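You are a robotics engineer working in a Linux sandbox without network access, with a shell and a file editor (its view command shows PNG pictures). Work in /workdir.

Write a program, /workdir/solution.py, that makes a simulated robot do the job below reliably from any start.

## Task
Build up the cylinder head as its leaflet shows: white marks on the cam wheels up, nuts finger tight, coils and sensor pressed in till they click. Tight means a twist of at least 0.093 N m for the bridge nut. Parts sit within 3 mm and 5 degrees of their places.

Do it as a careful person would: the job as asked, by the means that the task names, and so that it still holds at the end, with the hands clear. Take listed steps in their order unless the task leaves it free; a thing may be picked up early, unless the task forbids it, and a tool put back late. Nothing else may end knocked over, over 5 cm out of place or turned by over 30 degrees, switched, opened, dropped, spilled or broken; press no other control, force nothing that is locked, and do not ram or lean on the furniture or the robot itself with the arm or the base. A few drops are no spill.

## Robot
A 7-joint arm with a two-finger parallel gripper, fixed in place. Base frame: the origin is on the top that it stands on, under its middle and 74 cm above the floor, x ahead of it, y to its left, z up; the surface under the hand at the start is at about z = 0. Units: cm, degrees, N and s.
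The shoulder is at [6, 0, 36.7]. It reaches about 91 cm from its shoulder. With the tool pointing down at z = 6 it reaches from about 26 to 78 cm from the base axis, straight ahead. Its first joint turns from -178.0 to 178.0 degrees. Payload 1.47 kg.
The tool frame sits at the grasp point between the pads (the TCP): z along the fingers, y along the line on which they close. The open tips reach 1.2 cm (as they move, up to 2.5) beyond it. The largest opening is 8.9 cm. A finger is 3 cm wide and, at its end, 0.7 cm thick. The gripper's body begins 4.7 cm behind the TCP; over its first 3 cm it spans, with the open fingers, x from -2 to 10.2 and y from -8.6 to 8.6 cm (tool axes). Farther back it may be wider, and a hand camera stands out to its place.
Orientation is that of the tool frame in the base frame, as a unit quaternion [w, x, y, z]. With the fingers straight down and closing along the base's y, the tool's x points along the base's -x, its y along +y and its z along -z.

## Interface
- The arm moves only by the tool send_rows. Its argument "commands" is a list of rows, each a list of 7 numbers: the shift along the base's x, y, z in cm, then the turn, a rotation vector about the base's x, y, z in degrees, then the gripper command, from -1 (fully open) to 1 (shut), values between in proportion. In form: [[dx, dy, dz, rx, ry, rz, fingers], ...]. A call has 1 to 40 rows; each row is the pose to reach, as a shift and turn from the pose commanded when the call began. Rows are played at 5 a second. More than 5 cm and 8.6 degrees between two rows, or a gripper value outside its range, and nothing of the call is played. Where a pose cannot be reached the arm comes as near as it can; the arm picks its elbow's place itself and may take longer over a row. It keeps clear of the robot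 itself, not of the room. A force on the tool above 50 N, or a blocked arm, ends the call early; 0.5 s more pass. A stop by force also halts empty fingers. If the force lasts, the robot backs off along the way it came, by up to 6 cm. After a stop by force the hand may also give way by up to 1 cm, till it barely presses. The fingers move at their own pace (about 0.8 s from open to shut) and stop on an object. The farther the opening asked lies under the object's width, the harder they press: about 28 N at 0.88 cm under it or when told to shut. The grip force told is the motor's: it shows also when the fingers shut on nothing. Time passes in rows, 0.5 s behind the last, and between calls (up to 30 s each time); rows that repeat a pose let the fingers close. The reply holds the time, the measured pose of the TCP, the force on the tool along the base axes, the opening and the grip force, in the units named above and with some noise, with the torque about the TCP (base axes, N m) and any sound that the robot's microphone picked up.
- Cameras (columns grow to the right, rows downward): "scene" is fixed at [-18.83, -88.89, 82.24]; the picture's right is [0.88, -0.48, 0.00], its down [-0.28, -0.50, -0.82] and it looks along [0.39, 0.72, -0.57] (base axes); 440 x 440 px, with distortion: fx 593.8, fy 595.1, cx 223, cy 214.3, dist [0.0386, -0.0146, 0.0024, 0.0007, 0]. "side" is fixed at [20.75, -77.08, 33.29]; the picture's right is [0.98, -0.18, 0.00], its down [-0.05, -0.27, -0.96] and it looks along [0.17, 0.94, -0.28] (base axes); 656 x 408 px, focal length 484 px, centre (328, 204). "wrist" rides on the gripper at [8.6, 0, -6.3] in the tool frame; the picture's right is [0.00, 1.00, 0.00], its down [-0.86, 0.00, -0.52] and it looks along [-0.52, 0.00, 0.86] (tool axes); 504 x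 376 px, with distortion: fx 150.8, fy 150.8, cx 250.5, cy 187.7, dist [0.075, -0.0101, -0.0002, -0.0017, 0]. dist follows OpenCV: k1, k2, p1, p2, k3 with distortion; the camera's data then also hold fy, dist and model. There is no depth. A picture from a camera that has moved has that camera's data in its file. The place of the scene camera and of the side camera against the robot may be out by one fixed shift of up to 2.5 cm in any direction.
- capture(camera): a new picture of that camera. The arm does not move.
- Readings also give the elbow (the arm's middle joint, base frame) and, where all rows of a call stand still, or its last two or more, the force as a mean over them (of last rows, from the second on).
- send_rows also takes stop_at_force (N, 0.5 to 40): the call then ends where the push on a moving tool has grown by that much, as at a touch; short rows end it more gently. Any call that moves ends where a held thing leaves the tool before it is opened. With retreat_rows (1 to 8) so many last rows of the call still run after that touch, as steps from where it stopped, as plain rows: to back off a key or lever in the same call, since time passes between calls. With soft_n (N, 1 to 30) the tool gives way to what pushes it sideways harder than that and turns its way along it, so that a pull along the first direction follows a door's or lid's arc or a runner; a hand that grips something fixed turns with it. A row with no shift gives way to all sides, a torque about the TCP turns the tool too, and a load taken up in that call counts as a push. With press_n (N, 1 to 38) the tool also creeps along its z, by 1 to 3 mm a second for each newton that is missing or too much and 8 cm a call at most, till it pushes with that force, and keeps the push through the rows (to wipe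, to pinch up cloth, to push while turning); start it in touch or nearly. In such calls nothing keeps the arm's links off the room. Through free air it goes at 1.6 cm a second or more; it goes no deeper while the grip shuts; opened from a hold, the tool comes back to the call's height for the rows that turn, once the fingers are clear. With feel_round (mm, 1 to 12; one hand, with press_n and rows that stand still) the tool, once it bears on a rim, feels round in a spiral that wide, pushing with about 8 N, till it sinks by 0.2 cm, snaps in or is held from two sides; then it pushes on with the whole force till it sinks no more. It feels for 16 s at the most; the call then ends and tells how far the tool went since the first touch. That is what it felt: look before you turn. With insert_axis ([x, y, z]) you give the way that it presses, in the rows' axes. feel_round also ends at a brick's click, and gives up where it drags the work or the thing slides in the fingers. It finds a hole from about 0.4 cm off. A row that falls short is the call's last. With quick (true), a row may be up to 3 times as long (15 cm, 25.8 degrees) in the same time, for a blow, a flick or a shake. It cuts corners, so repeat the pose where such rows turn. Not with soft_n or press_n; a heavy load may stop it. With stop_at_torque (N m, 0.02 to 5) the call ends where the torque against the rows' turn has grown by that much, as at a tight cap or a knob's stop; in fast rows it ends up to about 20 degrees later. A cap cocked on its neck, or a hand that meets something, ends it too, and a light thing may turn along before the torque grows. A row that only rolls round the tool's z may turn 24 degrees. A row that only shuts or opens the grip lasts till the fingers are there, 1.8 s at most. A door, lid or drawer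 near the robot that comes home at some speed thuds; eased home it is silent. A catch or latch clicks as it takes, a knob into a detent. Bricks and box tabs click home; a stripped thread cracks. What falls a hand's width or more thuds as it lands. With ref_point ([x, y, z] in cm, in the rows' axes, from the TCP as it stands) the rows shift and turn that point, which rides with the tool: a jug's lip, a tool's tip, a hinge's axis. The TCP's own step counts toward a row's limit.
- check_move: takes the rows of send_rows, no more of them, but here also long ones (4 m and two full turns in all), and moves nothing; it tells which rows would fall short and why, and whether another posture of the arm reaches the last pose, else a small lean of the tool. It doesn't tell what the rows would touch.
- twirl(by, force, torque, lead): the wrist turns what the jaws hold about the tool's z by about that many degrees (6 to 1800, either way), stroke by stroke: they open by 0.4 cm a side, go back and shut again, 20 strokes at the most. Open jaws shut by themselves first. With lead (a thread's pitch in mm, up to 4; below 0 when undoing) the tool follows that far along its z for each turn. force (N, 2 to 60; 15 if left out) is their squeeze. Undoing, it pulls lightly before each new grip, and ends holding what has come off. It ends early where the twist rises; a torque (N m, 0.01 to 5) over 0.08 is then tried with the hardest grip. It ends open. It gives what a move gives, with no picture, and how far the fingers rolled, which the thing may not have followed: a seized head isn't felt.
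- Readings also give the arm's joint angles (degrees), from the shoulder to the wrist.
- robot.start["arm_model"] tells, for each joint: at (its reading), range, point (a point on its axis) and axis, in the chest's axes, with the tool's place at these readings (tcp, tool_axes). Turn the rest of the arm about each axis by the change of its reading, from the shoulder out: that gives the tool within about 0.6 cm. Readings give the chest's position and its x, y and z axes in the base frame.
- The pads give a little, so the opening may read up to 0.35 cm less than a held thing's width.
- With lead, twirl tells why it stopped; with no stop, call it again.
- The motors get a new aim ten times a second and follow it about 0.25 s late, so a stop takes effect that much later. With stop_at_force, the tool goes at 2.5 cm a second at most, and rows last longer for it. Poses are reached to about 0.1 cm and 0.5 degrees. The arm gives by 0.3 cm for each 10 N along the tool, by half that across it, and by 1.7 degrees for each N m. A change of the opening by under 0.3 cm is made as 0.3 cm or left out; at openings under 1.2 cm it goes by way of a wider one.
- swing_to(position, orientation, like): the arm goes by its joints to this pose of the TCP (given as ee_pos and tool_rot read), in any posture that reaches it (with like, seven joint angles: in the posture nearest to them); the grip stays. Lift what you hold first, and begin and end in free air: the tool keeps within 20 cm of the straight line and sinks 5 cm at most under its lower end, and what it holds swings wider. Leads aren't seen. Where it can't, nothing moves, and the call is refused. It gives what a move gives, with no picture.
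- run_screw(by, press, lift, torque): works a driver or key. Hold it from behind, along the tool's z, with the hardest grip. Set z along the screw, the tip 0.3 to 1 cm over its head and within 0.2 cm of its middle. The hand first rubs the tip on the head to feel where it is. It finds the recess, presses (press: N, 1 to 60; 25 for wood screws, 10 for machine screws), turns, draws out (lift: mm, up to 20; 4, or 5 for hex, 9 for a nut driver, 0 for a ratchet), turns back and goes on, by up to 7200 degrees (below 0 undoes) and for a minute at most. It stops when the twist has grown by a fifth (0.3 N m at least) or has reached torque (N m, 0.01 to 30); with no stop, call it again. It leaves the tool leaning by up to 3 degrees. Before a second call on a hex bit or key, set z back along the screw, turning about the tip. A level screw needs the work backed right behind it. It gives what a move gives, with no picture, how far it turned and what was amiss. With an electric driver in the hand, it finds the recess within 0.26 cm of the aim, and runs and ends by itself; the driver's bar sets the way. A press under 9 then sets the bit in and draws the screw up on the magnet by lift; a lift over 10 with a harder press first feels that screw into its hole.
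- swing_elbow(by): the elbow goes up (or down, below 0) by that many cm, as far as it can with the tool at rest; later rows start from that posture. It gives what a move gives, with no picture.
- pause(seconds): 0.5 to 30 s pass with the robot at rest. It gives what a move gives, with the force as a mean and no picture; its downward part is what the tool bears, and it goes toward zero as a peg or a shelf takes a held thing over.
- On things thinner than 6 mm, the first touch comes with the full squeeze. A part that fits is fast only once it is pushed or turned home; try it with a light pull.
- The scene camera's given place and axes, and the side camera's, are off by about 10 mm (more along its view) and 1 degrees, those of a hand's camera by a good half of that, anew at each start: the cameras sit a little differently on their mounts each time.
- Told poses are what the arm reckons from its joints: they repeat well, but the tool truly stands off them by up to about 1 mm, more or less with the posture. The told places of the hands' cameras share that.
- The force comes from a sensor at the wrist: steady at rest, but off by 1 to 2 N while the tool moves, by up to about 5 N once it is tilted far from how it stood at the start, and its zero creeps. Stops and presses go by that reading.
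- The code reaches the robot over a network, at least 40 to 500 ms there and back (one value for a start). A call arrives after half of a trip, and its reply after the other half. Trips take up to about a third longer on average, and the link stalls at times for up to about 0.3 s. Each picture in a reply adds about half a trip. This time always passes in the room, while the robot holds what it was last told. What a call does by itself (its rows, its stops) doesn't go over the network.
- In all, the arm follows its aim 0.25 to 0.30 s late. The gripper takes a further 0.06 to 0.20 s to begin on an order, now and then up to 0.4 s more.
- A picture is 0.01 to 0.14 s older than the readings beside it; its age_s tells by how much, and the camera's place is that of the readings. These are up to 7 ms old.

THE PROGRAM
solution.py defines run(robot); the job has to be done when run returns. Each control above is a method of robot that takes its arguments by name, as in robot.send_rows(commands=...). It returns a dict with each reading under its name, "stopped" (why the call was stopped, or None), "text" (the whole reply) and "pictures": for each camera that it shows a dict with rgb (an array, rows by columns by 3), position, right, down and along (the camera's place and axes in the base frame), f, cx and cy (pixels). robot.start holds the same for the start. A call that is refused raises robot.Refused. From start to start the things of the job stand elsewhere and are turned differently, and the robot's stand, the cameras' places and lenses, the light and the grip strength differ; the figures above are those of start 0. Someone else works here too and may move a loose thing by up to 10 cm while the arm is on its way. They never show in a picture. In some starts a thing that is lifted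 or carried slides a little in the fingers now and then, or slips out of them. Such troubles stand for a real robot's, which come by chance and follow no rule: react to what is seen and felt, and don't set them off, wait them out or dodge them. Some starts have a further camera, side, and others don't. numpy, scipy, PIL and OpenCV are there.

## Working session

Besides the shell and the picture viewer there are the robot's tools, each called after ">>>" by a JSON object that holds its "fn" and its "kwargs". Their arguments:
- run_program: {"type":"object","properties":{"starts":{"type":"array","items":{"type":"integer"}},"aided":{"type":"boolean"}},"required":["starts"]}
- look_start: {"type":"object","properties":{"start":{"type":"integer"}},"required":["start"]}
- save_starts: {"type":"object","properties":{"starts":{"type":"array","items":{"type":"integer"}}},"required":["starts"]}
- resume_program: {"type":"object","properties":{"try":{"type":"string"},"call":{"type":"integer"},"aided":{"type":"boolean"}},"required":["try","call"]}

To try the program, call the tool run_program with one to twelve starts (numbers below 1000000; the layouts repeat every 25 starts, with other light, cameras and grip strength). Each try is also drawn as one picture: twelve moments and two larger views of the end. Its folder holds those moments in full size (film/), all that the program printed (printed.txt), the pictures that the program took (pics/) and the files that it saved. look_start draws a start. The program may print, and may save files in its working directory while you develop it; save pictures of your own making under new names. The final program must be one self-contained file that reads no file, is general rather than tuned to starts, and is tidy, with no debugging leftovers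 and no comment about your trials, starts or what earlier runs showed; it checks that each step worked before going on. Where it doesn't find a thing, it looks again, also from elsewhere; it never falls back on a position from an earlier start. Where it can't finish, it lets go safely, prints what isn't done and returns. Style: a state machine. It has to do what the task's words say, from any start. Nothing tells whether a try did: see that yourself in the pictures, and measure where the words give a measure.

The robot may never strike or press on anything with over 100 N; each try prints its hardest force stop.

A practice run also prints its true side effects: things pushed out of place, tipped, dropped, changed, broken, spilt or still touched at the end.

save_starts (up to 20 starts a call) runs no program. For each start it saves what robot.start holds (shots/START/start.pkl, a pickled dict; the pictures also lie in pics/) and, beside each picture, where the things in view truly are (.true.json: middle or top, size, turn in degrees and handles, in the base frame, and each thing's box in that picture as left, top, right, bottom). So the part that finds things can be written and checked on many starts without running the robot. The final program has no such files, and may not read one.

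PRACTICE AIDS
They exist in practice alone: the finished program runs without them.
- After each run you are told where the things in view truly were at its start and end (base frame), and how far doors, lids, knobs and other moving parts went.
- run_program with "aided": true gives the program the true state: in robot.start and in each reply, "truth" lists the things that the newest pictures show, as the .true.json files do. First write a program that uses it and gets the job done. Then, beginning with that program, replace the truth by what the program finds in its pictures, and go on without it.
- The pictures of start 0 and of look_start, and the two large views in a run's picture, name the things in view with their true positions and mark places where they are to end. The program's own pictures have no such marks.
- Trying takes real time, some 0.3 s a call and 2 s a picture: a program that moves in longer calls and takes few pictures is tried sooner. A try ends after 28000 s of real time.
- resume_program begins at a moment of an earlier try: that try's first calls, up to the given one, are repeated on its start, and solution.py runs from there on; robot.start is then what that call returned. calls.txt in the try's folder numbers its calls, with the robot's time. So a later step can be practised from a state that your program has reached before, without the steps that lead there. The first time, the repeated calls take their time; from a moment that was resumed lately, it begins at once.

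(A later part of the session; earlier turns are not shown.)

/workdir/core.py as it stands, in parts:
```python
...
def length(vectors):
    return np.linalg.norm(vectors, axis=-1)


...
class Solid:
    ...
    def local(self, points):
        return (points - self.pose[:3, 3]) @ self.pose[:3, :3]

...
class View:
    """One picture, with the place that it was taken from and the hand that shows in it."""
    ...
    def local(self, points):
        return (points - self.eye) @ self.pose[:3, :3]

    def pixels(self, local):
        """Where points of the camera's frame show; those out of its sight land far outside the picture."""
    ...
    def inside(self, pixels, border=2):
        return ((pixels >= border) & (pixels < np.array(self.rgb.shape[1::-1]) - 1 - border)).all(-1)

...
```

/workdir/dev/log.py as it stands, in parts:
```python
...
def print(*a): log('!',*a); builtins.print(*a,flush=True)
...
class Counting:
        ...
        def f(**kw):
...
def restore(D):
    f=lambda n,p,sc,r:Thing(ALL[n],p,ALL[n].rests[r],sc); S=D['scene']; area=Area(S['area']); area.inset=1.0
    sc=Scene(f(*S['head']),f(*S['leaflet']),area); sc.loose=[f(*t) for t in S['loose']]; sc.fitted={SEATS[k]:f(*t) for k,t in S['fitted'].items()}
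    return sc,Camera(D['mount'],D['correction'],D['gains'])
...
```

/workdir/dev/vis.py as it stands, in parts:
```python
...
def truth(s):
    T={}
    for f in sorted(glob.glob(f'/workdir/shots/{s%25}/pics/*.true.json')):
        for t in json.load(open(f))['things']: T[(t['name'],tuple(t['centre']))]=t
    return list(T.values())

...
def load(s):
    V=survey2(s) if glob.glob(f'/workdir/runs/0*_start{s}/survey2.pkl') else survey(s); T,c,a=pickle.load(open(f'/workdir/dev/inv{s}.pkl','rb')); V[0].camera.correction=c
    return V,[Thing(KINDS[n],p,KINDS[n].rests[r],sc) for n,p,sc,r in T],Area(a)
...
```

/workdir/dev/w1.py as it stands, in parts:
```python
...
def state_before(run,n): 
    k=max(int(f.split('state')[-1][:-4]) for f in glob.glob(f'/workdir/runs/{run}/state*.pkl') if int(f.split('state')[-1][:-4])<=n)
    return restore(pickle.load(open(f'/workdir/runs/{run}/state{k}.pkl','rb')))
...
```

```bash
cd /workdir; for s in 2 3 6 8; do echo "=== $s"; grep -n -E "^!|stopped|heard|gone" runs/017_start$s/log.txt | cut -c1-170 | head -50; done; ls runs/017_start2 | head -30
```

```text
=== 2
38:    stopped send_rows 172 stopped in row 6: it sank and bears again, or is held from two sides; the commanded pose is now the measured one [32.5 12.86 9.55] 2.80
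39:  pressed {'feel_round': 5} -0.10 [-0.08 0.20] [0.40 -0.10 1.00] stopped in row 6: it sank and bears again, or is held from two sides; the commanded pose is now the me
58:    stopped send_rows 219 stopped in row 6: the force on the tool passed its limit at 50 N (the readings are from after the stop); the commanded pose is now the measur
59:  pressed {} -0.14 [0.11 -0.04] [-0.60 -0.20 -0.10] stopped in row 6: the force on the tool passed its limit at 50 N (the readings are from after the stop); the comman
108:    ['heard: thud'] send_rows 338
109:    stopped send_rows 338 stopped in row 6: the held thing left the tool; the commanded pose is now the measured one [69.6 -20.8 19.32] 0.00
110:! pick: the arm was stopped: stopped in row 6: the held thing left the tool; the commanded pose is now the measured one
159:    stopped send_rows 470 stopped in row 1: the held thing left the tool; the commanded pose is now the measured one [81.7 -21.5 8.18] 0.00
160:! pick: the arm was stopped: stopped in row 1: the held thing left the tool; the commanded pose is now the measured one
174:! carry: no free path was found for the arm
178:! carry: no free path was found for the arm
182:! carry: no free path was found for the arm
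186:! carry: no free path was found for the arm
190:    ['heard: thud, thud'] swing_to 600
191:    stopped swing_to 600 the held thing left the tool; the commanded pose is now the measured one [38.5 17.72 30.7] 0.00
192:! carry: the arm was stopped: the held thing left the tool; the commanded pose is now the measured one
196:  gone coil [45.1 13.86 1.40]
215:! insert: the tappet did not go in
227:! insert: the tappet did not go in
239:! insert: the tappet did not go in
245:  down [0.03 0.03 0.28] stopped in row 8: the force on the tool changed by as much as was asked; the commanded pose now lies on the row's line, as far along as the to
301:    stopped send_rows 886 stopped in row 6: it sank and bears again, or is held from two sides; the commanded pose is now the measured one [34.1 11.86 11.28] 3.80
302:  pressed {'feel_round': 5} 0.70 [-0.09 0.02] [0.50 0.90 -4.10] stopped in row 6: it sank and bears again, or is held from two sides; the commanded pose is now the me
303:! insert: the exhaust camshaft did not go in
314:    stopped send_rows 909 stopped in row 6: it sank and bears again, or is held from two sides; the commanded pose is now the measured one [34.1 11.78 11.32] 3.80
315:  pressed {'feel_round': 5} 0.74 [-0.12 0.00] [0.20 1.20 -4.30] stopped in row 6: it sank and bears again, or is held from two sides; the commanded pose is now the me
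316:! insert: the exhaust camshaft did not go in
327:    stopped send_rows 932 stopped in row 6: it sank and bears again, or is held from two sides; the commanded pose is now the measured one [34.2 11.79 11.27] 3.84
328:  pressed {'feel_round': 5} 0.67 [-0.13 0.09] [0.70 0.40 -4.30] stopped in row 6: it sank and bears again, or is held from two sides; the commanded pose is now the me
329:! insert: the exhaust camshaft did not go in
335:  down [-0.10 0.02 0.14] stopped in row 10: the force on the tool changed by as much as was asked; the commanded pose now lies on the row's line, as far along as the 
353:! insert: the exhaust camshaft did not go in
359:  down [-0.07 0.05 0.16] stopped in row 10: the force on the tool changed by as much as was asked; the commanded pose now lies on the row's line, as far along as the 
376:    stopped send_rows 1058 stopped in row 6: it sank and bears again, or is held from two sides; the commanded pose is now the measured one [34.1 11.81 11.20] 3.80
377:  pressed {'feel_round': 5} 0.69 [-0.05 0.07] [0.00 0.70 -4.00] stopped in row 6: it sank and bears again, or is held from two sides; the commanded pose is now the me
378:! insert: the exhaust camshaft did not go in
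384:  down [-0.04 0.03 0.19] stopped in row 9: the force on the tool changed by as much as was asked; the commanded pose now lies on the row's line, as far along as the t
401:    stopped send_rows 1121 stopped in row 6: it sank and bears again, or is held from two sides; the commanded pose is now the measured one [34.1 11.79 11.33] 3.84
402:  pressed {'feel_round': 5} 0.74 [-0.15 0.01] [0.50 0.80 -4.20] stopped in row 6: it sank and bears again, or is held from two sides; the commanded pose is now the me
403:! insert: the exhaust camshaft did not go in
415:! insert: the exhaust camshaft did not go in
421:  down [-0.05 0.01 0.44] stopped in row 7: the force on the tool changed by as much as was asked; the commanded pose now lies on the row's line, as far along as the t
438:    stopped send_rows 1205 stopped in row 6: it sank and bears again, or is held from two sides; the commanded pose is now the measured one [34.1 11.80 11.71] 3.80
439:  pressed {'feel_round': 5} 0.66 [-0.08 0.07] [-0.30 0.70 -4.00] stopped in row 6: it sank and bears again, or is held from two sides; the commanded pose is now the m
440:! insert: the exhaust camshaft did not go in
451:    stopped send_rows 1228 stopped in row 6: it sank and bears again, or is held from two sides; the commanded pose is now the measured one [34.2 11.68 11.68] 3.80
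452:  pressed {'feel_round': 5} 0.62 [-0.15 0.07] [0.30 0.30 -4.50] stopped in row 6: it sank and bears again, or is held from two sides; the commanded pose is now the me
453:! insert: the exhaust camshaft did not go in
457:  down [-0.00 0.03 0.58] stopped in row 5: the force on the tool changed by as much as was asked; the commanded pose now lies on the row's line, as far along as the t
458:! Not fitted: exhaust camshaft, bridge, bridge, nut, nut, nut, nut, coil, coil, sensor
=== 3
204:    stopped send_rows 594 stopped in row 6: it sank and bears again, or is held from two sides; the commanded pose is now the measured one [25.3 30.0 12.42] 2.00
205:  pressed {'feel_round': 5} 0.21 [0.07 -0.17] [0.30 0.00 0.90] stopped in row 6: it sank and bears again, or is held from two sides; the commanded pose is now the mea
220:  down [0.05 0.03 0.19] stopped in row 10: the force on the tool changed by as much as was asked; the commanded pose now lies on the row's line, as far along as the t
317:! carry: no free path was found for the arm
321:    ['heard: thud'] swing_to 878
322:    stopped swing_to 878 the held thing left the tool; the commanded pose is now the measured one [5.93 32.1 30.0] 0.00
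323:! carry: the arm was stopped: the held thing left the tool; the commanded pose is now the measured one
337:    ['heard: thud'] swing_to 948
338:    stopped swing_to 948 the held thing left the tool; the commanded pose is now the measured one [3.76 44.0 30.5] 0.00
339:! carry: the arm was stopped: the held thing left the tool; the commanded pose is now the measured one
357:! Not fitted: nut, coil, coil, sensor
=== 6
8:! pick: the coil seems to have been moved
19:! pick: the tappet was not gripped as planned
89:    ['heard: thud'] swing_to 310
90:    stopped swing_to 310 the held thing left the tool; the commanded pose is now the measured one [40.3 -22.5 22.3] 0.00
91:! carry: the arm was stopped: the held thing left the tool; the commanded pose is now the measured one
168:    stopped send_rows 532 stopped in row 6: it sank and bears again, or is held from two sides; the commanded pose is now the measured one [23.8 4.21 9.93] 2.76
169:  pressed {'feel_round': 5} 0.19 [-0.03 0.40] [-0.40 1.60 -0.10] stopped in row 6: it sank and bears again, or is held from two sides; the commanded pose is now the m
262:! set_down: the hand was stopped on its way down: stopped in row 21: the force on the tool changed by as much as was asked; the commanded pose now lies on the row's l
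268:  down [0.01 0.07 0.10] stopped in row 11: the force on the tool changed by as much as was asked; the commanded pose now lies on the row's line, as far along as the t
342:    ['heard: thud'] send_rows 985
343:    stopped send_rows 985 stopped in row 6: the held thing left the tool; the commanded pose is now the measured one [43.7 -42.6 18.15] 0.00
344:! pick: the arm was stopped: stopped in row 6: the held thing left the tool; the commanded pose is now the measured one
381:! carry: no free path was found for the arm
385:! carry: no free path was found for the arm
389:! carry: no free path was found for the arm
393:! carry: no free path was found for the arm
397:    ['heard: thud'] swing_to 1162
398:    stopped swing_to 1162 the held thing left the tool; the commanded pose is now the measured one [44.5 22.5 35.5] 0.00
399:! carry: the arm was stopped: the held thing left the tool; the commanded pose is now the measured one
405:! choose: the nut cannot be taken to its seat
411:! choose: the nut cannot be taken to its seat
417:! choose: the nut cannot be taken to its seat
419:! Not fitted: nut, coil, coil, sensor
=== 8
20:    stopped send_rows 128 stopped in row 6: it sank and bears again, or is held from two sides; the commanded pose is now the measured one [26.9 16.22 9.51] 2.76
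21:  pressed {'feel_round': 5} -0.07 [-0.07 0.14] [0.80 0.70 0.80] stopped in row 6: it sank and bears again, or is held from two sides; the commanded pose is now the mea
69:    stopped send_rows 248 stopped in row 4: the held thing left the tool; the commanded pose is now the measured one [22.8 -45.3 7.61] 0.00
70:! pick: the arm was stopped: stopped in row 4: the held thing left the tool; the commanded pose is now the measured one
91:    stopped send_rows 315 stopped in row 6: it sank and bears again, or is held from two sides; the commanded pose is now the measured one [35.1 11.94 10.61] 2.59
92:  pressed {'feel_round': 5} 0.72 [-0.29 0.25] [0.70 0.80 1.00] stopped in row 6: it sank and bears again, or is held from two sides; the commanded pose is now the meas
93:! insert: the tappet did not go in
104:    stopped send_rows 338 stopped in row 6: it sank and bears again, or is held from two sides; the commanded pose is now the measured one [35.1 12.24 10.41] 2.59
105:  pressed {'feel_round': 5} 0.52 [-0.30 0.55] [1.90 -0.40 0.00] stopped in row 6: it sank and bears again, or is held from two sides; the commanded pose is now the me
106:! insert: the tappet did not go in
117:    stopped send_rows 361 stopped in row 6: it sank and bears again, or is held from two sides; the commanded pose is now the measured one [35.1 11.99 10.55] 2.59
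118:  pressed {'feel_round': 5} 0.64 [-0.27 0.29] [0.70 0.80 0.70] stopped in row 6: it sank and bears again, or is held from two sides; the commanded pose is now the mea
119:! insert: the tappet did not go in
125:  down [0.02 0.03 0.24] stopped in row 9: the force on the tool changed by as much as was asked; the commanded pose now lies on the row's line, as far along as the to
142:    stopped send_rows 425 stopped in row 6: it sank and bears again, or is held from two sides; the commanded pose is now the measured one [35.3 11.83 10.39] 2.59
143:  pressed {'feel_round': 5} 0.48 [0.14 0.22] [1.10 0.20 0.00] stopped in row 6: it sank and bears again, or is held from two sides; the commanded pose is now the meas
144:! insert: the tappet did not go in
155:    stopped send_rows 448 stopped in row 6: it sank and bears again, or is held from two sides; the commanded pose is now the measured one [35.2 11.81 10.41] 2.59
156:  pressed {'feel_round': 5} 0.52 [0.04 0.18] [1.80 0.60 0.40] stopped in row 6: it sank and bears again, or is held from two sides; the commanded pose is now the meas
157:! insert: the tappet did not go in
168:    stopped send_rows 471 stopped in row 6: it sank and bears again, or is held from two sides; the commanded pose is now the measured one [35.2 11.81 10.39] 2.59
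169:  pressed {'feel_round': 5} 0.50 [0.05 0.18] [1.50 0.60 0.40] stopped in row 6: it sank and bears again, or is held from two sides; the commanded pose is now the meas
170:! insert: the tappet did not go in
176:  down [0.02 -0.02 -0.11] stopped in row 13: the force on the tool changed by as much as was asked; the commanded pose now lies on the row's line, as far along as the
193:    stopped send_rows 535 stopped in row 6: it sank and bears again, or is held from two sides; the commanded pose is now the measured one [35.2 11.98 10.45] 2.59
194:  pressed {'feel_round': 5} 0.56 [0.02 0.21] [0.90 0.60 0.30] stopped in row 6: it sank and bears again, or is held from two sides; the commanded pose is now the meas
195:! insert: the tappet did not go in
206:    stopped send_rows 558 stopped in row 6: it sank and bears again, or is held from two sides; the commanded pose is now the measured one [35.3 11.78 10.39] 2.59
207:  pressed {'feel_round': 5} 0.37 [-0.07 0.88] [0.60 -0.40 0.30] stopped in row 6: it sank and bears again, or is held from two sides; the commanded pose is now the me
320:! insert: the exhaust camshaft did not go in
332:! insert: the exhaust camshaft did not go in
344:! insert: the exhaust camshaft did not go in
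348:! carry: no place was found for the exhaust camshaft
352:! carry: no place was found for the exhaust camshaft
356:! carry: no place was found for the exhaust camshaft
360:! carry: no place was found for the exhaust camshaft
364:! carry: no place was found for the exhaust camshaft
368:! carry: no place was found for the exhaust camshaft
372:! carry: no place was found for the exhaust camshaft
376:! carry: no place was found for the exhaust camshaft
380:! carry: no place was found for the exhaust camshaft
384:! carry: no place was found for the exhaust camshaft
387:! Not fitted: exhaust camshaft, bridge, bridge, nut, nut, nut, nut, coil, coil, sensor
calls.txt
film
film.png
hand1001.pkl
hand1007.pkl
hand1035.pkl
hand1040.pkl
hand1045.pkl
hand1049.pkl
hand106.pkl
hand1064.pkl
hand1070.pkl
hand1098.pkl
hand1103.pkl
hand1108.pkl
hand111.pkl
hand1112.pkl
hand1127.pkl
hand1131.pkl
hand1135.pkl
hand115.pkl
hand1150.pkl
hand1156.pkl
hand1182.pkl
hand1187.pkl
hand119.pkl
hand1192.pkl
hand1196.pkl
hand1211.pkl
hand1215.pkl
```

```bash
cd /workdir; for s in 2 3 6 8; do echo "=== $s"; grep -n -B9 "stopped.*left the tool" runs/017_start$s/log.txt | grep -v "^.*! " | cut -c1-150; done | head -130
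```

```text
=== 2
100-  check 0.91 [0.04 0.01 -0.04] [0.00 0.00 0.00] T[0.01 0.18 -0.00]
101-CHOOSE #315 t520 cpu42 m232
102-  plan 5 tappet [69.3 -20.5 1.30]  1.31 w 2.80 lean 0 0
103-PICK #315 t520 cpu43 m232
104-  confirm 0.87 0.97 [69.3 -20.4 1.30] [-0.00 0.07 0.00] T[-0.02 -0.02 0.00]
105-  confirm 0.89 0.93 [69.3 -20.4 1.30] [-0.04 -0.04 0.00] T[0.01 0.01 0.00]
106-  shut 2.76 2.80 [0.04 -0.04 0.07] [-0.90 -0.60 0.30]
107-  hand ref 335 0.66 0.66 [-0.18 0.00 0.13] -0.52 2.76 T[0.08 0.01 -0.17]
108-    ['heard: thud'] send_rows 338
109:    stopped send_rows 338 stopped in row 6: the held thing left the tool; the commanded pose is now the measured one [69.6 -20.8 19.32] 0.00
--
150-  head 0.65 [-0.03 0.12 -0.04] T[0.03 0.12 0.05]
151-  check 0.83 [0.02 -0.02 0.01] [0.00 0.00 -0.00] T[0.03 0.17 -0.00]
152-CHOOSE #447 t728 cpu45 m232
153-  plan 7 tappet [82.4 -21.7 1.30]  3.47 w 2.80 lean 30 30
154-PICK #447 t728 cpu47 m232
155-  confirm 0.84 0.98 [82.2 -21.6 1.30] [-0.13 0.10 0.00] T[0.06 -0.05 0.00]
156-  confirm 0.81 1.00 [82.2 -21.6 1.30] [0.00 -0.07 0.00] T[0.06 0.02 0.00]
157-  shut 2.80 2.80 [0.03 0.02 0.01] [-1.20 0.50 0.00]
158-  hand ref 467 0.70 0.73 [-0.04 0.00 0.05] -3.04 2.80 T[-0.04 0.07 -0.14]
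159:    stopped send_rows 470 stopped in row 1: the held thing left the tool; the commanded pose is now the measured one [81.7 -21.5 8.18] 0.00
--
183-RECOVER #565 t942 cpu49 m232
184-CARRY #566 t944 cpu49 m232
185-  hand now 568 0.12 0.43 [0.70 -0.01 0.65] 3.77 2.60 T[-0.07 0.23 -0.41]
187-RECOVER #584 t978 cpu49 m232
188-CARRY #585 t980 cpu49 m232
189-  hand now 587 0.33 0.47 [0.16 -0.06 -0.56] 11.63 2.60 T[0.10 -1.10 0.35]
190-    ['heard: thud, thud'] swing_to 600
191:    stopped swing_to 600 the held thing left the tool; the commanded pose is now the measured one [38.5 17.72 30.7] 0.00
=== 3
313-  shut 1.31 1.40 [-0.04 0.03 0.02] [1.00 0.10 0.30]
314-  hand ref 845 0.49 0.48 [0.04 -0.01 -0.01] 3.34 1.31 T[-0.29 0.17 -0.04]
315-CARRY #848 t1864 cpu53 m205
316-  hand now 850 0.66 0.63 [0.29 -0.01 -0.23] 4.59 1.31 T[-0.22 0.10 -0.03]
318-RECOVER #866 t1899 cpu53 m205
319-CARRY #867 t1901 cpu53 m205
320-  hand now 869 0.51 0.54 [-0.20 -0.02 0.03] -1.91 1.28 T[-0.06 -0.19 0.14]
321-    ['heard: thud'] swing_to 878
322:    stopped swing_to 878 the held thing left the tool; the commanded pose is now the measured one [5.93 32.1 30.0] 0.00
--
329-  plan 15 nut [13.51 23.8 0.46] STAGE 8.98 w 1.40 lean 60 60
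330-PICK #921 t2010 cpu54 m205
331-  confirm 0.70 0.98 [13.44 24.0 0.46] [-0.08 0.16 -0.00] T[0.06 -0.29 0.24]
332-  confirm 0.65 0.99 [13.47 23.9 0.46] [0.03 -0.07 -0.00] T[0.03 -0.22 0.24]
333-  shut 1.31 1.40 [-0.03 -0.05 -0.01] [1.10 -0.50 0.60]
334-  hand ref 940 0.51 0.49 [0.16 -0.01 -0.23] 2.93 1.31 T[-0.04 -0.29 0.19]
335-CARRY #943 t2049 cpu55 m205
336-  hand now 945 0.83 0.80 [-0.20 0.02 0.20] 0.35 1.31 T[-0.09 -0.20 0.27]
337-    ['heard: thud'] swing_to 948
338:    stopped swing_to 948 the held thing left the tool; the commanded pose is now the measured one [3.76 44.0 30.5] 0.00
=== 6
81-  plan 3 tappet [30.5 -39.0 1.30]  1.24 w 2.80 lean 0 0
82-PICK #284 t431 cpu44 m204
83-  confirm 0.94 0.98 [30.5 -39.0 1.30] [-0.01 0.08 0.00] T[-0.07 0.05 0.00]
84-  confirm 0.94 1.00 [30.4 -38.9 1.30] [-0.03 0.04 0.00] T[-0.05 0.02 0.00]
85-  shut 2.76 2.80 [0.02 0.06 -0.02] [-0.20 0.50 0.40]
86-  hand ref 304 0.75 0.75 [0.02 -0.00 -0.02] -0.17 2.76 T[-0.07 0.11 -0.13]
87-CARRY #307 t464 cpu44 m204
88-  hand now 309 0.71 0.68 [0.05 -0.00 -0.04] -0.12 2.76 T[-0.02 0.17 -0.15]
89-    ['heard: thud'] swing_to 310
90:    stopped swing_to 310 the held thing left the tool; the commanded pose is now the measured one [40.3 -22.5 22.3] 0.00
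--
334-  check 0.69 [-0.01 0.02 -0.09] [0.00 0.00 0.00] T[-0.00 0.06 0.24]
335-CHOOSE #963 t1740 cpu61 m218
336-  plan 14 nut [43.8 -42.6 0.46]  1.15 w 1.40 lean 0 0
337-PICK #963 t1740 cpu61 m218
338-  confirm 0.74 0.98 [43.7 -42.6 0.46] [-0.05 0.03 -0.00] T[-12.63 35.5 0.24]
339-  confirm 0.65 1.00 [43.8 -42.6 0.46] [0.03 0.03 0.00] T[-12.67 35.5 0.24]
340-  shut 1.48 1.40 [-0.01 -0.10 0.02] [0.20 1.00 -0.20]
341-  hand ref 982 0.76 0.77 [0.09 -0.00 -0.08] 0.81 1.48 T[-12.57 35.7 0.03]
342-    ['heard: thud'] send_rows 985
343:    stopped send_rows 985 stopped in row 6: the held thing left the tool; the commanded pose is now the measured one [43.7 -42.6 18.15] 0.00
--
390-RECOVER #1128 t2176 cpu63 m223
391-CARRY #1129 t2178 cpu63 m223
392-  hand now 1131 0.29 0.44 [0.57 -0.02 -0.60] 3.48 1.28 T[-0.02 0.17 0.17]
394-RECOVER #1147 t2219 cpu64 m223
395-CARRY #1148 t2220 cpu64 m223
396-  hand now 1150 0.40 0.50 [0.28 -0.03 0.09] -0.29 1.28 T[-0.27 -0.21 -0.16]
397-    ['heard: thud'] swing_to 1162
398:    stopped swing_to 1162 the held thing left the tool; the commanded pose is now the measured one [44.5 22.5 35.5] 0.00
=== 8
60-  head 0.73 [0.03 0.00 -0.06] T[0.01 0.11 0.05]
61-  check 0.88 [0.02 -0.00 0.13] [0.00 0.00 0.00] T[0.00 0.20 0.00]
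62-CHOOSE #226 t332 cpu39 m210
63-  plan 3 tappet [23.0 -45.5 1.30]  1.24 w 2.80 lean 0 0
64-PICK #226 t332 cpu40 m210
65-  confirm 0.98 0.98 [23.0 -45.4 1.30] [0.01 0.11 0.00] T[-0.14 -0.02 0.00]
66-  confirm 0.94 1.00 [23.0 -45.4 1.30] [-0.06 0.01 0.00] T[-0.09 -0.03 0.00]
67-  shut 2.76 2.80 [-0.07 0.05 -0.00] [0.50 0.30 -0.10]
68-  hand ref 246 0.82 0.80 [0.03 0.00 -0.01] 0.78 2.76 T[-0.16 0.16 -0.21]
69:    stopped send_rows 248 stopped in row 4: the held thing left the tool; the commanded pose is now the measured one [22.8 -45.3 7.61] 0.00
```

```bash
cd /workdir; for s in 0 1 2 3 4 5 6 7 8 9; do echo -n "$s picks: "; grep -c "^PICK" runs/017_start$s/log.txt; grep "hand now" runs/017_start$s/log.txt | awk '{ if ($5-$4>0.15) print "   ", $0}' | cut -c1-120; done; head -30 runs/017_start3/calls.txt; cat runs/017_start3/printed.txt | tail -20
```

```text
0 picks: 18
      hand now 119 0.55 0.81 [-0.36 0.01 0.29] 0.83 2.81 T[0.00 -0.18 -0.17]
      hand now 164 0.59 0.81 [-0.27 -0.01 0.22] 1.12 2.81 T[-0.08 -0.10 -0.22]
      hand now 957 0.38 0.63 [0.25 0.01 -0.38] 5.19 1.27 T[-5.25 -12.85 -20.6]
      hand now 976 0.46 0.72 [0.26 0.00 -0.44] 5.54 1.27 T[15.27 -2.43 -15.37]
1 picks: 19
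      hand now 112 0.67 0.85 [-0.29 0.02 0.26] -4.10 2.75 T[-0.03 0.14 -0.25]
      hand now 322 0.63 0.83 [-0.25 0.01 0.22] -0.32 2.81 T[0.04 0.06 -0.11]
      hand now 1042 0.34 0.50 [-0.25 0.08 0.41] -1.19 1.33 T[-12.37 -0.44 -20.7]
      hand now 1061 0.33 0.51 [0.42 -0.06 -0.18] 5.27 1.33 T[-3.22 -7.46 -15.32]
      hand now 1137 0.26 0.42 [0.61 -0.01 -0.15] 6.97 1.33 T[-3.24 -7.42 -15.32]
      hand now 1156 0.19 0.40 [0.51 0.00 0.10] -4.31 1.33 T[-12.36 -0.59 -20.6]
      hand now 1175 0.26 0.50 [0.62 -0.03 -0.02] 5.93 1.33 T[-3.16 -7.46 -15.32]
      hand now 1194 0.26 0.47 [0.25 -0.00 0.43] -2.81 1.33 T[-12.33 -0.57 -20.6]
      hand now 1231 0.18 0.39 [0.72 -0.02 0.10] 2.46 1.33 T[-12.31 -0.49 -20.6]
      hand now 1238 0.22 0.40 [-0.24 0.00 -0.21] -9.99 1.33 T[18.43 -28.4 10.02]
2 picks: 18
      hand now 159 0.67 0.87 [-0.13 -0.00 0.07] 2.36 2.80 T[0.12 -0.16 -0.10]
      hand now 163 0.70 0.87 [-0.14 -0.00 0.08] 2.14 2.80 T[0.09 -0.11 -0.15]
      hand now 252 0.69 0.86 [-0.20 0.00 0.12] 1.76 2.76 T[0.09 -0.15 -0.11]
      hand now 256 0.67 0.88 [-0.19 0.00 0.12] 1.51 2.76 T[0.10 -0.17 -0.13]
      hand now 388 0.59 0.77 [0.13 0.02 -0.14] -1.82 2.76 T[0.15 -0.00 -0.04]
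      hand now 549 0.16 0.37 [0.82 -0.10 0.05] -5.83 2.60 T[-0.21 -0.28 -0.40]
      hand now 568 0.12 0.43 [0.70 -0.01 0.65] 3.77 2.60 T[-0.07 0.23 -0.41]
      hand now 698 0.22 0.39 [0.48 0.02 -0.72] -9.72 2.60 T[-0.66 0.56 -0.18]
      hand now 780 0.08 0.31 [0.32 -0.05 -0.31] -12.06 2.60 T[0.79 -1.29 0.12]
      hand now 892 0.20 0.48 [0.02 -0.00 -0.03] 4.05 3.80 T[0.19 0.09 0.10]
      hand now 915 0.17 0.46 [0.02 0.01 0.02] 4.34 3.80 T[0.19 0.06 0.08]
      hand now 938 0.19 0.48 [0.08 -0.01 -0.10] 4.51 3.84 T[0.14 -0.00 0.05]
      hand now 1001 0.16 0.48 [-0.04 0.01 -0.04] 5.81 3.84 T[0.04 0.08 0.20]
      hand now 1064 0.20 0.51 [0.02 0.01 -0.04] 4.70 3.80 T[0.13 0.01 0.15]
      hand now 1127 0.21 0.49 [0.02 0.00 -0.00] 3.96 3.84 T[0.15 0.04 0.12]
      hand now 1150 0.16 0.41 [-0.07 -0.02 -0.03] 5.67 3.80 T[0.10 0.02 0.17]
      hand now 1156 0.27 0.48 [0.10 -0.02 0.21] -1.86 3.80 T[0.20 -0.04 -0.38]
      hand now 1192 0.23 0.48 [-0.00 0.03 0.46] -0.47 3.80 T[0.10 0.03 -0.52]
      hand now 1211 0.18 0.46 [-0.00 -0.00 -0.03] 4.72 3.80 T[0.13 -0.02 0.18]
      hand now 1233 0.22 0.44 [-0.02 -0.00 -0.05] 3.65 3.80 T[0.16 -0.01 0.15]
      hand now 1239 0.21 0.45 [-0.01 -0.02 -0.04] 3.76 3.80 T[0.15 -0.04 0.08]
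3 picks: 18
      hand now 260 0.71 0.87 [-0.20 0.00 0.18] 0.80 2.81 T[-0.13 0.10 -0.14]
      hand now 349 0.35 0.78 [-0.10 0.00 0.48] 0.95 2.75 T[-0.17 0.02 -0.50]
      hand now 395 0.66 0.82 [0.00 -0.01 -0.10] -2.11 2.81 T[-0.04 0.10 -0.09]
      hand now 447 0.31 0.81 [-0.21 -0.01 0.66] -1.24 2.75 T[-0.09 0.23 -0.76]
4 picks: 8
      hand now 448 0.56 0.72 [-0.09 0.02 0.07] 1.58 2.77 T[0.00 0.04 -0.09]
      hand now 581 0.45 0.75 [0.28 -0.03 -0.06] -0.31 2.77 T[0.25 0.12 0.01]
5 picks: 22
      hand now 164 0.49 0.73 [-0.15 0.00 0.04] -4.14 2.79 T[0.09 0.14 -0.08]
      hand now 391 0.73 0.89 [-0.11 0.01 0.11] 0.46 2.79 T[0.13 -0.04 -0.05]
      hand now 395 0.73 0.88 [-0.17 -0.00 0.17] 1.64 2.79 T[-0.06 0.04 -0.12]
      hand now 399 0.74 0.91 [-0.13 0.00 0.14] 1.63 2.79 T[0.02 0.04 -0.14]
      hand now 443 0.67 0.83 [-0.19 0.00 0.11] 0.58 2.76 T[0.02 -0.07 -0.07]
6 picks: 21
      hand now 174 0.19 0.81 [-0.01 0.01 1.06] 2.59 2.80 T[0.17 -0.07 -1.10]
      hand now 223 0.62 0.82 [-0.20 -0.01 0.14] 0.63 2.80 T[0.01 -0.11 -0.20]
      hand now 227 0.61 0.76 [-0.23 -0.01 0.16] 1.44 2.80 T[-0.01 -0.15 -0.16]
      hand now 514 0.58 0.77 [-0.36 -0.01 0.42] 20.56 2.76 T[-0.05 0.11 -0.12]
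      hand now 519 0.28 0.58 [0.23 0.02 -0.54] -5.29 2.76 T[0.05 0.02 -0.06]
      hand now 712 0.31 0.49 [-0.00 -0.02 0.26] 0.15 3.80 T[0.03 -0.02 -0.42]
      hand now 807 0.30 0.68 [-0.04 -0.01 -0.05] 8.86 2.00 T[-0.01 0.03 -0.78]
      hand now 1131 0.29 0.44 [0.57 -0.02 -0.60] 3.48 1.28 T[-0.02 0.17 0.17]
7 picks: 18
      hand now 931 0.53 0.74 [0.55 -0.00 -0.32] 3.32 1.48 T[-0.02 0.01 -0.04]
      hand now 950 0.45 0.65 [0.33 -0.01 -0.03] -5.96 1.48 T[-0.03 0.17 0.13]
      hand now 988 0.45 0.66 [0.30 -0.02 0.10] -2.37 1.48 T[-0.04 0.30 0.11]
      hand now 1007 0.42 0.69 [0.41 -0.02 0.04] -1.77 1.48 T[-0.21 -0.05 -0.05]
8 picks: 13
      hand now 302 0.18 0.35 [0.62 -0.06 -0.01] -11.84 2.59 T[0.30 -0.54 0.19]
      hand now 325 0.15 0.34 [0.62 -0.04 -0.03] -13.37 2.59 T[0.24 -0.50 0.15]
      hand now 329 0.18 0.39 [0.46 -0.06 -0.16] 6.21 2.59 T[0.35 -0.54 0.11]
      hand now 348 0.15 0.40 [1.25 0.06 -0.70] -2.81 2.59 T[0.24 -0.51 0.17]
      hand now 352 0.19 0.36 [0.34 -0.05 -0.04] 3.78 2.59 T[0.34 -0.56 0.14]
      hand now 367 0.15 0.38 [1.23 0.05 -0.70] -3.67 2.59 T[0.25 -0.44 0.21]
      hand now 439 0.18 0.37 [0.74 -0.02 -0.03] 4.71 2.59 T[-0.08 -0.19 0.15]
      hand now 462 0.17 0.41 [0.66 -0.00 0.04] 3.10 2.59 T[-0.06 -0.22 0.22]
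      hand now 526 0.19 0.39 [0.67 -0.03 0.26] -7.64 2.59 T[-0.10 -0.20 0.14]
      hand now 549 0.18 0.43 [0.71 -0.05 0.19] -5.83 2.59 T[-0.06 -0.20 0.21]
      hand now 689 0.57 0.75 [-0.30 0.00 0.23] 2.12 2.81 T[0.03 0.04 -0.12]
      hand now 693 0.59 0.78 [-0.31 0.00 0.24] 1.79 2.81 T[-0.05 0.03 -0.16]
      hand now 739 0.63 0.83 [-0.35 0.00 0.27] 1.53 2.76 T[-0.01 0.03 -0.14]
9 picks: 21
      hand now 215 0.64 0.90 [-0.37 -0.03 0.16] -4.60 2.75 T[0.01 -0.15 -0.19]
      hand now 219 0.76 0.95 [0.10 0.01 0.02] 6.15 2.75 T[0.08 0.26 -0.04]
      hand now 490 0.77 0.92 [-0.18 -0.03 0.12] -3.41 2.75 T[-0.01 0.08 -0.13]
1 1.5 s send_rows
2 4.9 s swing_to
3 8.3 s swing_to
4 9.7 s pause
5 10.1 s capture
6 12.8 s swing_to
7 14.2 s pause
8 14.6 s capture
9 17.4 s swing_to
10 18.7 s pause
11 19.2 s capture
12 21.1 s swing_to
13 22.5 s pause
14 22.9 s capture
15 24.9 s swing_to
16 26.4 s pause
17 26.8 s capture
18 28.8 s swing_to
19 30.2 s pause
20 30.6 s capture
21 32.7 s swing_to
22 34.0 s pause
23 34.5 s capture
24 37.7 s swing_to
25 40.0 s swing_to
26 42.9 s swing_to
27 45.8 s swing_to
28 47.2 s pause
29 47.6 s capture
30 51.6 s swing_to
carry: no free path was found for the arm
carry: the arm was stopped: the held thing left the tool; the commanded pose is now the measured one
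carry: the arm was stopped: the held thing left the tool; the commanded pose is now the measured one
Not fitted: nut, coil, coil, sensor
```

```bash
cd /workdir; cat > dev/t1.py <<'E'
from vis import *
def stream(run):
    out=[]
    with open(f'/workdir/runs/{run}/truth.pkl','rb') as f:
        while True:
            try: out.append(pickle.load(f))
            except EOFError: return out
if __name__=='__main__':
  for run,ns in (('017_start2',(330,360,455,500,620,700,790,1230)),('017_start8',(240,280,400,600)),('017_start6',(330,1000,1180)),('017_start3',(930,1000))):
    S=stream(run); last={}
    print(run)
    for n,T in S:
        for t in T:
            if 'tappet' in t['name'] or 'nut' in t['name']:
                key=tuple(np.round(t['size'],1))
                k=(t['name'],tuple(np.round(t['centre'],0)))
                if t['centre'][2]<9 and k not in last and (abs(t['size'][2]-(2.6 if 'tappet' in t['name'] else 1.4))>.15 or set(t)-{'name','centre','size','yaw','box'}): print(n,t)
                last[k]=1
  print(S[3][1][:3])
E
cd dev; python3 t1.py | cut -c1-220 | head -50
```

```text
017_start2
4 {'name': 'bucket tappet', 'centre': [45.4, -7.6, 1.3], 'size': [2.8, 2.8, 2.6], 'yaw': -143.0, 'tilt': 0, 'foot_top_z': [0.0, 2.6]}
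4 {'name': 'bucket tappet', 'centre': [54.3, -6.1, 1.3], 'size': [2.8, 2.8, 2.6], 'yaw': 136.0, 'tilt': 0, 'foot_top_z': [0.0, 2.6]}
4 {'name': 'bucket tappet', 'centre': [69.3, -20.4, 1.3], 'size': [2.8, 2.8, 2.6], 'yaw': -164.0, 'tilt': 0, 'foot_top_z': [0.0, 2.6]}
4 {'name': 'bucket tappet', 'centre': [34.8, -16.4, 1.3], 'size': [2.8, 2.8, 2.6], 'yaw': 101.0, 'tilt': 0, 'foot_top_z': [0.0, 2.6]}
4 {'name': 'bucket tappet', 'centre': [53.8, 7.1, 1.3], 'size': [2.8, 2.8, 2.6], 'yaw': -29.0, 'tilt': 0, 'foot_top_z': [0.0, 2.6]}
4 {'name': 'bucket tappet', 'centre': [58.0, -9.4, 1.3], 'size': [2.8, 2.8, 2.6], 'yaw': 35.0, 'tilt': 0, 'foot_top_z': [0.0, 2.6]}
4 {'name': 'bucket tappet', 'centre': [65.7, -33.2, 1.3], 'size': [2.8, 2.8, 2.6], 'yaw': -113.0, 'tilt': 0, 'foot_top_z': [0.0, 2.6]}
4 {'name': 'bucket tappet', 'centre': [82.3, -21.6, 1.3], 'size': [2.8, 2.8, 2.6], 'yaw': -108.0, 'tilt': 0, 'foot_top_z': [0.0, 2.6]}
4 {'name': 'bridge nut', 'centre': [57.4, -38.6, 0.7], 'size': [1.6, 1.6, 1.3], 'yaw': 20.0, 'tilt': 0, 'foot_top_z': [0.0, 1.3]}
4 {'name': 'bridge nut', 'centre': [83.9, -12.2, 0.7], 'size': [1.6, 1.6, 1.3], 'yaw': -146.0, 'tilt': 0, 'foot_top_z': [0.0, 1.3]}
4 {'name': 'bridge nut', 'centre': [51.4, -2.6, 0.7], 'size': [1.6, 1.6, 1.3], 'yaw': 94.0, 'tilt': 0, 'foot_top_z': [0.0, 1.3]}
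131 {'name': 'bucket tappet', 'centre': [26.6, 7.0, 6.7], 'size': [2.8, 2.8, 2.6], 'yaw': -146.0, 'tilt': 0, 'foot_top_z': [5.4, 8.0]}
177 {'name': 'bucket tappet', 'centre': [32.6, 12.9, 6.7], 'size': [2.8, 2.8, 2.6], 'yaw': 100.0, 'tilt': 0, 'foot_top_z': [5.4, 8.0]}
224 {'name': 'bucket tappet', 'centre': [29.4, 4.3, 6.7], 'size': [2.8, 2.8, 2.6], 'yaw': -172.0, 'tilt': 0, 'foot_top_z': [5.4, 8.0]}
269 {'name': 'bucket tappet', 'centre': [35.3, 10.3, 6.7], 'size': [2.8, 2.8, 2.6], 'yaw': -84.0, 'tilt': 0, 'foot_top_z': [5.4, 8.0]}
315 {'name': 'bucket tappet', 'centre': [32.6, 1.1, 6.7], 'size': [2.8, 2.8, 2.6], 'yaw': 126.0, 'tilt': 0, 'foot_top_z': [5.4, 8.0]}
343 {'name': 'bucket tappet', 'centre': [69.5, -18.9, 1.3], 'size': [2.8, 2.8, 2.6], 'yaw': 107.0, 'tilt': 180, 'foot_top_z': [0.0, 2.6]}
400 {'name': 'bucket tappet', 'centre': [38.5, 7.0, 6.7], 'size': [2.8, 2.8, 2.6], 'yaw': 88.0, 'tilt': 180, 'foot_top_z': [5.4, 8.0]}
447 {'name': 'bucket tappet', 'centre': [35.3, -1.6, 6.7], 'size': [2.8, 2.8, 2.6], 'yaw': -2.0, 'tilt': 0, 'foot_top_z': [5.4, 8.0]}
475 {'name': 'bucket tappet', 'centre': [83.2, -18.9, 1.4], 'size': [2.8, 2.8, 2.6], 'yaw': -22.0, 'tilt': 90, 'foot_top_z': [-0.2, 3.0]}
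605 {'name': 'bucket tappet', 'centre': [43.0, 14.3, 1.4], 'size': [2.8, 2.8, 2.6], 'yaw': -152.0, 'tilt': 90, 'foot_top_z': [0.0, 2.8]}
743 {'name': 'bucket tappet', 'centre': [32.7, -33.4, 3.0], 'size': [2.8, 2.8, 2.6], 'yaw': -155.0, 'tilt': 89, 'foot_top_z': [1.5, 4.5]}
757 {'name': 'bucket tappet', 'centre': [32.4, -33.5, 1.4], 'size': [2.8, 2.8, 2.6], 'yaw': -155.0, 'tilt': 90, 'foot_top_z': [-0.4, 3.2]}
798 {'name': 'bucket tappet', 'centre': [38.6, 6.9, 6.7], 'size': [2.8, 2.8, 2.6], 'yaw': 93.0, 'tilt': 180, 'foot_top_z': [5.4, 8.0]}
798 {'name': 'bucket tappet', 'centre': [41.3, 4.3, 8.0], 'size': [2.8, 2.8, 2.6], 'yaw': -57.0, 'tilt': 90, 'foot_top_z': [6.6, 9.5]}
017_start8
4 {'name': 'bucket tappet', 'centre': [34.4, -43.2, 1.3], 'size': [2.8, 2.8, 2.6], 'yaw': 121.0, 'tilt': 0, 'foot_top_z': [0.0, 2.6]}
4 {'name': 'bucket tappet', 'centre': [15.9, -16.4, 2.3], 'size': [2.8, 2.8, 2.6], 'yaw': 94.0, 'tilt': 0, 'foot_top_z': [1.0, 3.6]}
4 {'name': 'bucket tappet', 'centre': [30.9, -36.8, 1.3], 'size': [2.8, 2.8, 2.6], 'yaw': -47.0, 'tilt': 0, 'foot_top_z': [0.0, 2.6]}
4 {'name': 'bucket tappet', 'centre': [22.9, -45.4, 1.3], 'size': [2.8, 2.8, 2.6], 'yaw': -117.0, 'tilt': 0, 'foot_top_z': [0.0, 2.6]}
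4 {'name': 'bucket tappet', 'centre': [18.2, -36.2, 1.3], 'size': [2.8, 2.8, 2.6], 'yaw': 88.0, 'tilt': 0, 'foot_top_z': [0.0, 2.6]}
4 {'name': 'bucket tappet', 'centre': [52.7, -15.5, 1.3], 'size': [2.8, 2.8, 2.6], 'yaw': -46.0, 'tilt': 0, 'foot_top_z': [0.0, 2.6]}
4 {'name': 'bucket tappet', 'centre': [32.0, -28.6, 1.3], 'size': [2.8, 2.8, 2.6], 'yaw': -123.0, 'tilt': 0, 'foot_top_z': [0.0, 2.6]}
4 {'name': 'bucket tappet', 'centre': [54.4, -36.7, 1.3], 'size': [2.8, 2.8, 2.6], 'yaw': 5.0, 'tilt': 0, 'foot_top_z': [0.0, 2.6]}
4 {'name': 'bridge nut', 'centre': [44.0, -7.9, 0.7], 'size': [1.6, 1.6, 1.3], 'yaw': -63.0, 'tilt': 0, 'foot_top_z': [0.0, 1.3]}
4 {'name': 'bridge nut', 'centre': [35.6, -9.7, 0.7], 'size': [1.6, 1.6, 1.3], 'yaw': 38.0, 'tilt': 0, 'foot_top_z': [0.0, 1.3]}
4 {'name': 'bridge nut', 'centre': [50.1, -34.9, 0.7], 'size': [1.6, 1.6, 1.3], 'yaw': -91.0, 'tilt': 0, 'foot_top_z': [0.0, 1.3]}
133 {'name': 'bucket tappet', 'centre': [27.0, 15.8, 6.7], 'size': [2.8, 2.8, 2.6], 'yaw': 171.0, 'tilt': 0, 'foot_top_z': [5.4, 8.0]}
180 {'name': 'bucket tappet', 'centre': [35.4, 15.6, 6.7], 'size': [2.8, 2.8, 2.6], 'yaw': 48.0, 'tilt': 0, 'foot_top_z': [5.4, 8.0]}
226 {'name': 'bucket tappet', 'centre': [26.9, 12.0, 6.7], 'size': [2.8, 2.8, 2.6], 'yaw': 104.0, 'tilt': 0, 'foot_top_z': [5.4, 8.0]}
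255 {'name': 'bucket tappet', 'centre': [24.9, -43.1, 1.4], 'size': [2.8, 2.8, 2.6], 'yaw': -40.0, 'tilt': 90, 'foot_top_z': [-0.4, 3.2]}
292 {'name': 'bucket tappet', 'centre': [25.0, -43.5, 1.4], 'size': [2.8, 2.8, 2.6], 'yaw': -16.0, 'tilt': 90, 'foot_top_z': [-0.4, 3.2]}
374 {'name': 'bucket tappet', 'centre': [-0.2, 41.7, 2.8], 'size': [2.8, 2.8, 2.6], 'yaw': -172.0, 'tilt': 90, 'foot_top_z': [1.0, 4.6]}
388 {'name': 'bucket tappet', 'centre': [-0.3, 41.8, 1.4], 'size': [2.8, 2.8, 2.6], 'yaw': -171.0, 'tilt': 90, 'foot_top_z': [-0.5, 3.3]}
512 {'name': 'bucket tappet', 'centre': [-0.3, 41.4, 1.4], 'size': [2.8, 2.8, 2.6], 'yaw': -171.0, 'tilt': 90, 'foot_top_z': [-0.5, 3.3]}
563 {'name': 'bucket tappet', 'centre': [35.4, 11.8, 8.0], 'size': [2.8, 2.8, 2.6], 'yaw': 100.0, 'tilt': 89, 'foot_top_z': [6.2, 9.9]}
563 {'name': 'bucket tappet', 'centre': [35.5, 15.6, 6.7], 'size': [2.8, 2.8, 2.6], 'yaw': 48.0, 'tilt': 0, 'foot_top_z': [5.4, 8.0]}
610 {'name': 'bucket tappet', 'centre': [26.8, 7.4, 6.7], 'size': [2.8, 2.8, 2.6], 'yaw': 27.0, 'tilt': 0, 'foot_top_z': [5.4, 8.0]}
657 {'name': 'bucket tappet', 'centre': [35.2, 7.2, 6.7], 'size': [2.8, 2.8, 2.6], 'yaw': -14.0, 'tilt': 0, 'foot_top_z': [5.4, 8.0]}
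```

```bash
cd /workdir/dev; cat > t2.py <<'E'
from t1 import *
from PIL import Image
def state_before(run,n):
    fs=sorted(glob.glob(f'/workdir/runs/{run}/state*.pkl'),key=lambda f:int(f.split('state')[-1][:-4]))
    return pickle.load(open([f for f in fs if int(f.split('state')[-1][:-4])<=n][-1],'rb'))
def crop(v,p,half=2.6,size=150):
    l=v.local(np.array([p],float)); uv=v.pixels(l)[0]; h=max(int(half*150/l[0,2]),8)
    if not v.inside(uv[None])[0]: return None
    o=np.round(uv-h).astype(int); im=cv2.copyMakeBorder(v.rgb,400,400,400,400,0)[o[1]+400:o[1]+400+2*h,o[0]+400:o[0]+400+2*h]
    im=np.ascontiguousarray(cv2.resize(im,(size,size),interpolation=cv2.INTER_CUBIC)); cv2.putText(im,f'{length(l[0]):.0f}',(2,12),0,.4,(255,255,0)); return im
if __name__=='__main__':
  rows=[]
  for run,name,lo,hi,cond in (('017_start2','tappet',300,338,lambda t:t['tilt']==0 and t['centre'][0]>68 and t['centre'][0]<70),('017_start2','tappet',340,385,lambda t:t['tilt']>170),('017_start2','tappet',470,560,lambda t:80<t['tilt']<100),('017_start8','tappet',250,300,lambda t:80<t['tilt']<100),('017_start3','nut',880,1000,lambda t:t['tilt']>30),('017_start6','nut',985,1300,lambda t:t['tilt']>30)):
    sc,cam=restore(state_before(run,hi)); c=[]
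    for n,T in stream(run):
        for t in T:
            if lo<=n<=hi and name in t['name'] and cond(t) and t['centre'][2]<9:
                v=pic(run,n,cam); im=crop(v,t['centre'],2.6 if name=='tappet' else 1.8)
                if im is not None: c.append((length(v.eye-t['centre']),im,t['tilt'],t['centre']))
    c.sort(key=lambda x:x[0]); print(run,name,[(x[2],x[3]) for x in c[:7]])
    rows.append(np.concatenate([x[1] for x in c[:7]]+[np.zeros((150,150,3),np.uint8)]*(7-len(c[:7])),1))
  Image.fromarray(np.concatenate(rows)).save('/workdir/v/a.png')
E
python3 t2.py | cut -c1-260
```

```text
017_start2 tappet [(0, [69.2, -20.4, 1.3]), (0, [69.3, -20.4, 1.3]), (0, [69.3, -20.4, 1.3]), (0, [69.3, -20.4, 1.3]), (0, [69.3, -20.4, 1.3])]
017_start2 tappet [(180, [69.5, -19.0, 1.3]), (180, [69.5, -18.9, 1.3]), (180, [69.5, -18.9, 1.3]), (180, [69.5, -18.9, 1.3]), (180, [69.5, -18.9, 1.3]), (180, [69.5, -18.9, 1.3]), (180, [69.5, -18.9, 1.3])]
017_start2 tappet [(90, [83.1, -18.8, 1.4]), (90, [83.2, -18.9, 1.4]), (90, [83.2, -18.9, 1.4]), (90, [83.2, -18.9, 1.4]), (90, [83.2, -18.9, 1.4]), (90, [83.2, -18.9, 1.4]), (90, [83.2, -18.9, 1.4])]
017_start8 tappet [(90, [25.0, -43.5, 1.4]), (90, [24.9, -43.1, 1.4]), (90, [24.9, -43.1, 1.4]), (90, [24.9, -43.1, 1.4]), (90, [24.9, -43.1, 1.4]), (90, [24.9, -43.1, 1.4]), (90, [24.9, -43.1, 1.4])]Traceback (most recent call last):
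  File "/workdir/dev/t2.py", line 18, in <module>
    v=pic(run,n,cam); im=crop(v,t['centre'],2.6 if name=='tappet' else 1.8)
  File "/workdir/dev/vis.py", line 77, in pic
    f=fs[captures(run).index(n)][:-5]
         ~~~~~~~~~~~~~~~~~~~^^^
ValueError: 989 is not in list
```

View /workdir/v/a.png

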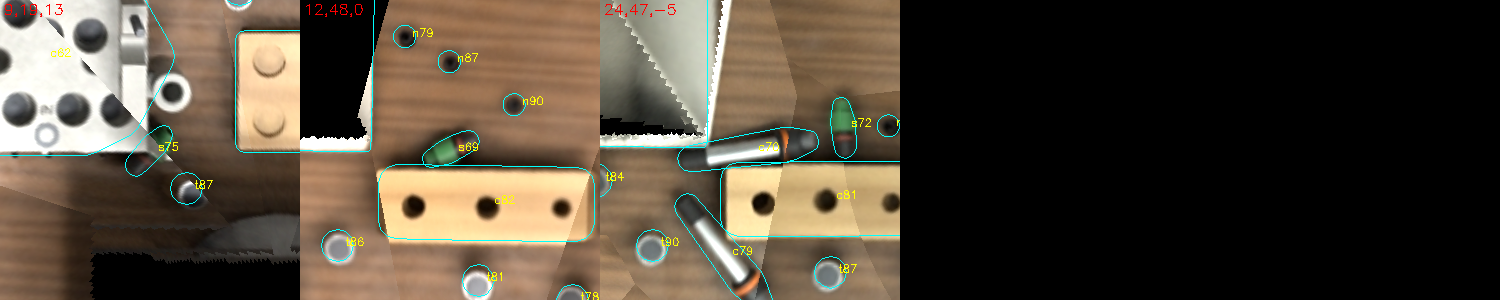

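```bash
cd /workdir/dev; cat >> vis.py <<'E'
def kth(run,k,cam,gap=8.9):
    from PIL import Image
    fs=sorted(glob.glob(f'/workdir/runs/{run}/pics/*_wrist.json'),key=lambda f:int(f.split('/')[-1].split('_')[0]))[1:]
    f=fs[k][:-5]; p=json.load(open(f+'.json')); p['rgb']=np.array(Image.open(f+'.png').convert('RGB')); return View(p,cam,gap)
E
sed -i 's/for n,T in stream(run):/for k,(n,T) in enumerate(stream(run)):/; s/v=pic(run,n,cam)/v=kth(run,k,cam)/' t2.py; python3 t2.py | cut -c1-260 | tail -2
```

```text
017_start3 nut [(101, [22.1, 32.8, 0.8]), (101, [22.1, 32.8, 0.8]), (101, [22.1, 32.8, 0.8]), (101, [22.1, 32.8, 0.8]), (101, [22.1, 32.8, 0.8]), (101, [22.1, 32.8, 0.8]), (101, [22.1, 32.8, 0.8])]
017_start6 nut [(95, [45.5, 29.9, 0.8]), (95, [45.5, 29.9, 0.8]), (95, [45.5, 29.9, 0.8]), (95, [45.5, 29.9, 0.8]), (95, [45.5, 29.9, 0.8]), (95, [45.5, 29.9, 0.8]), (95, [45.5, 29.9, 0.8])]
```

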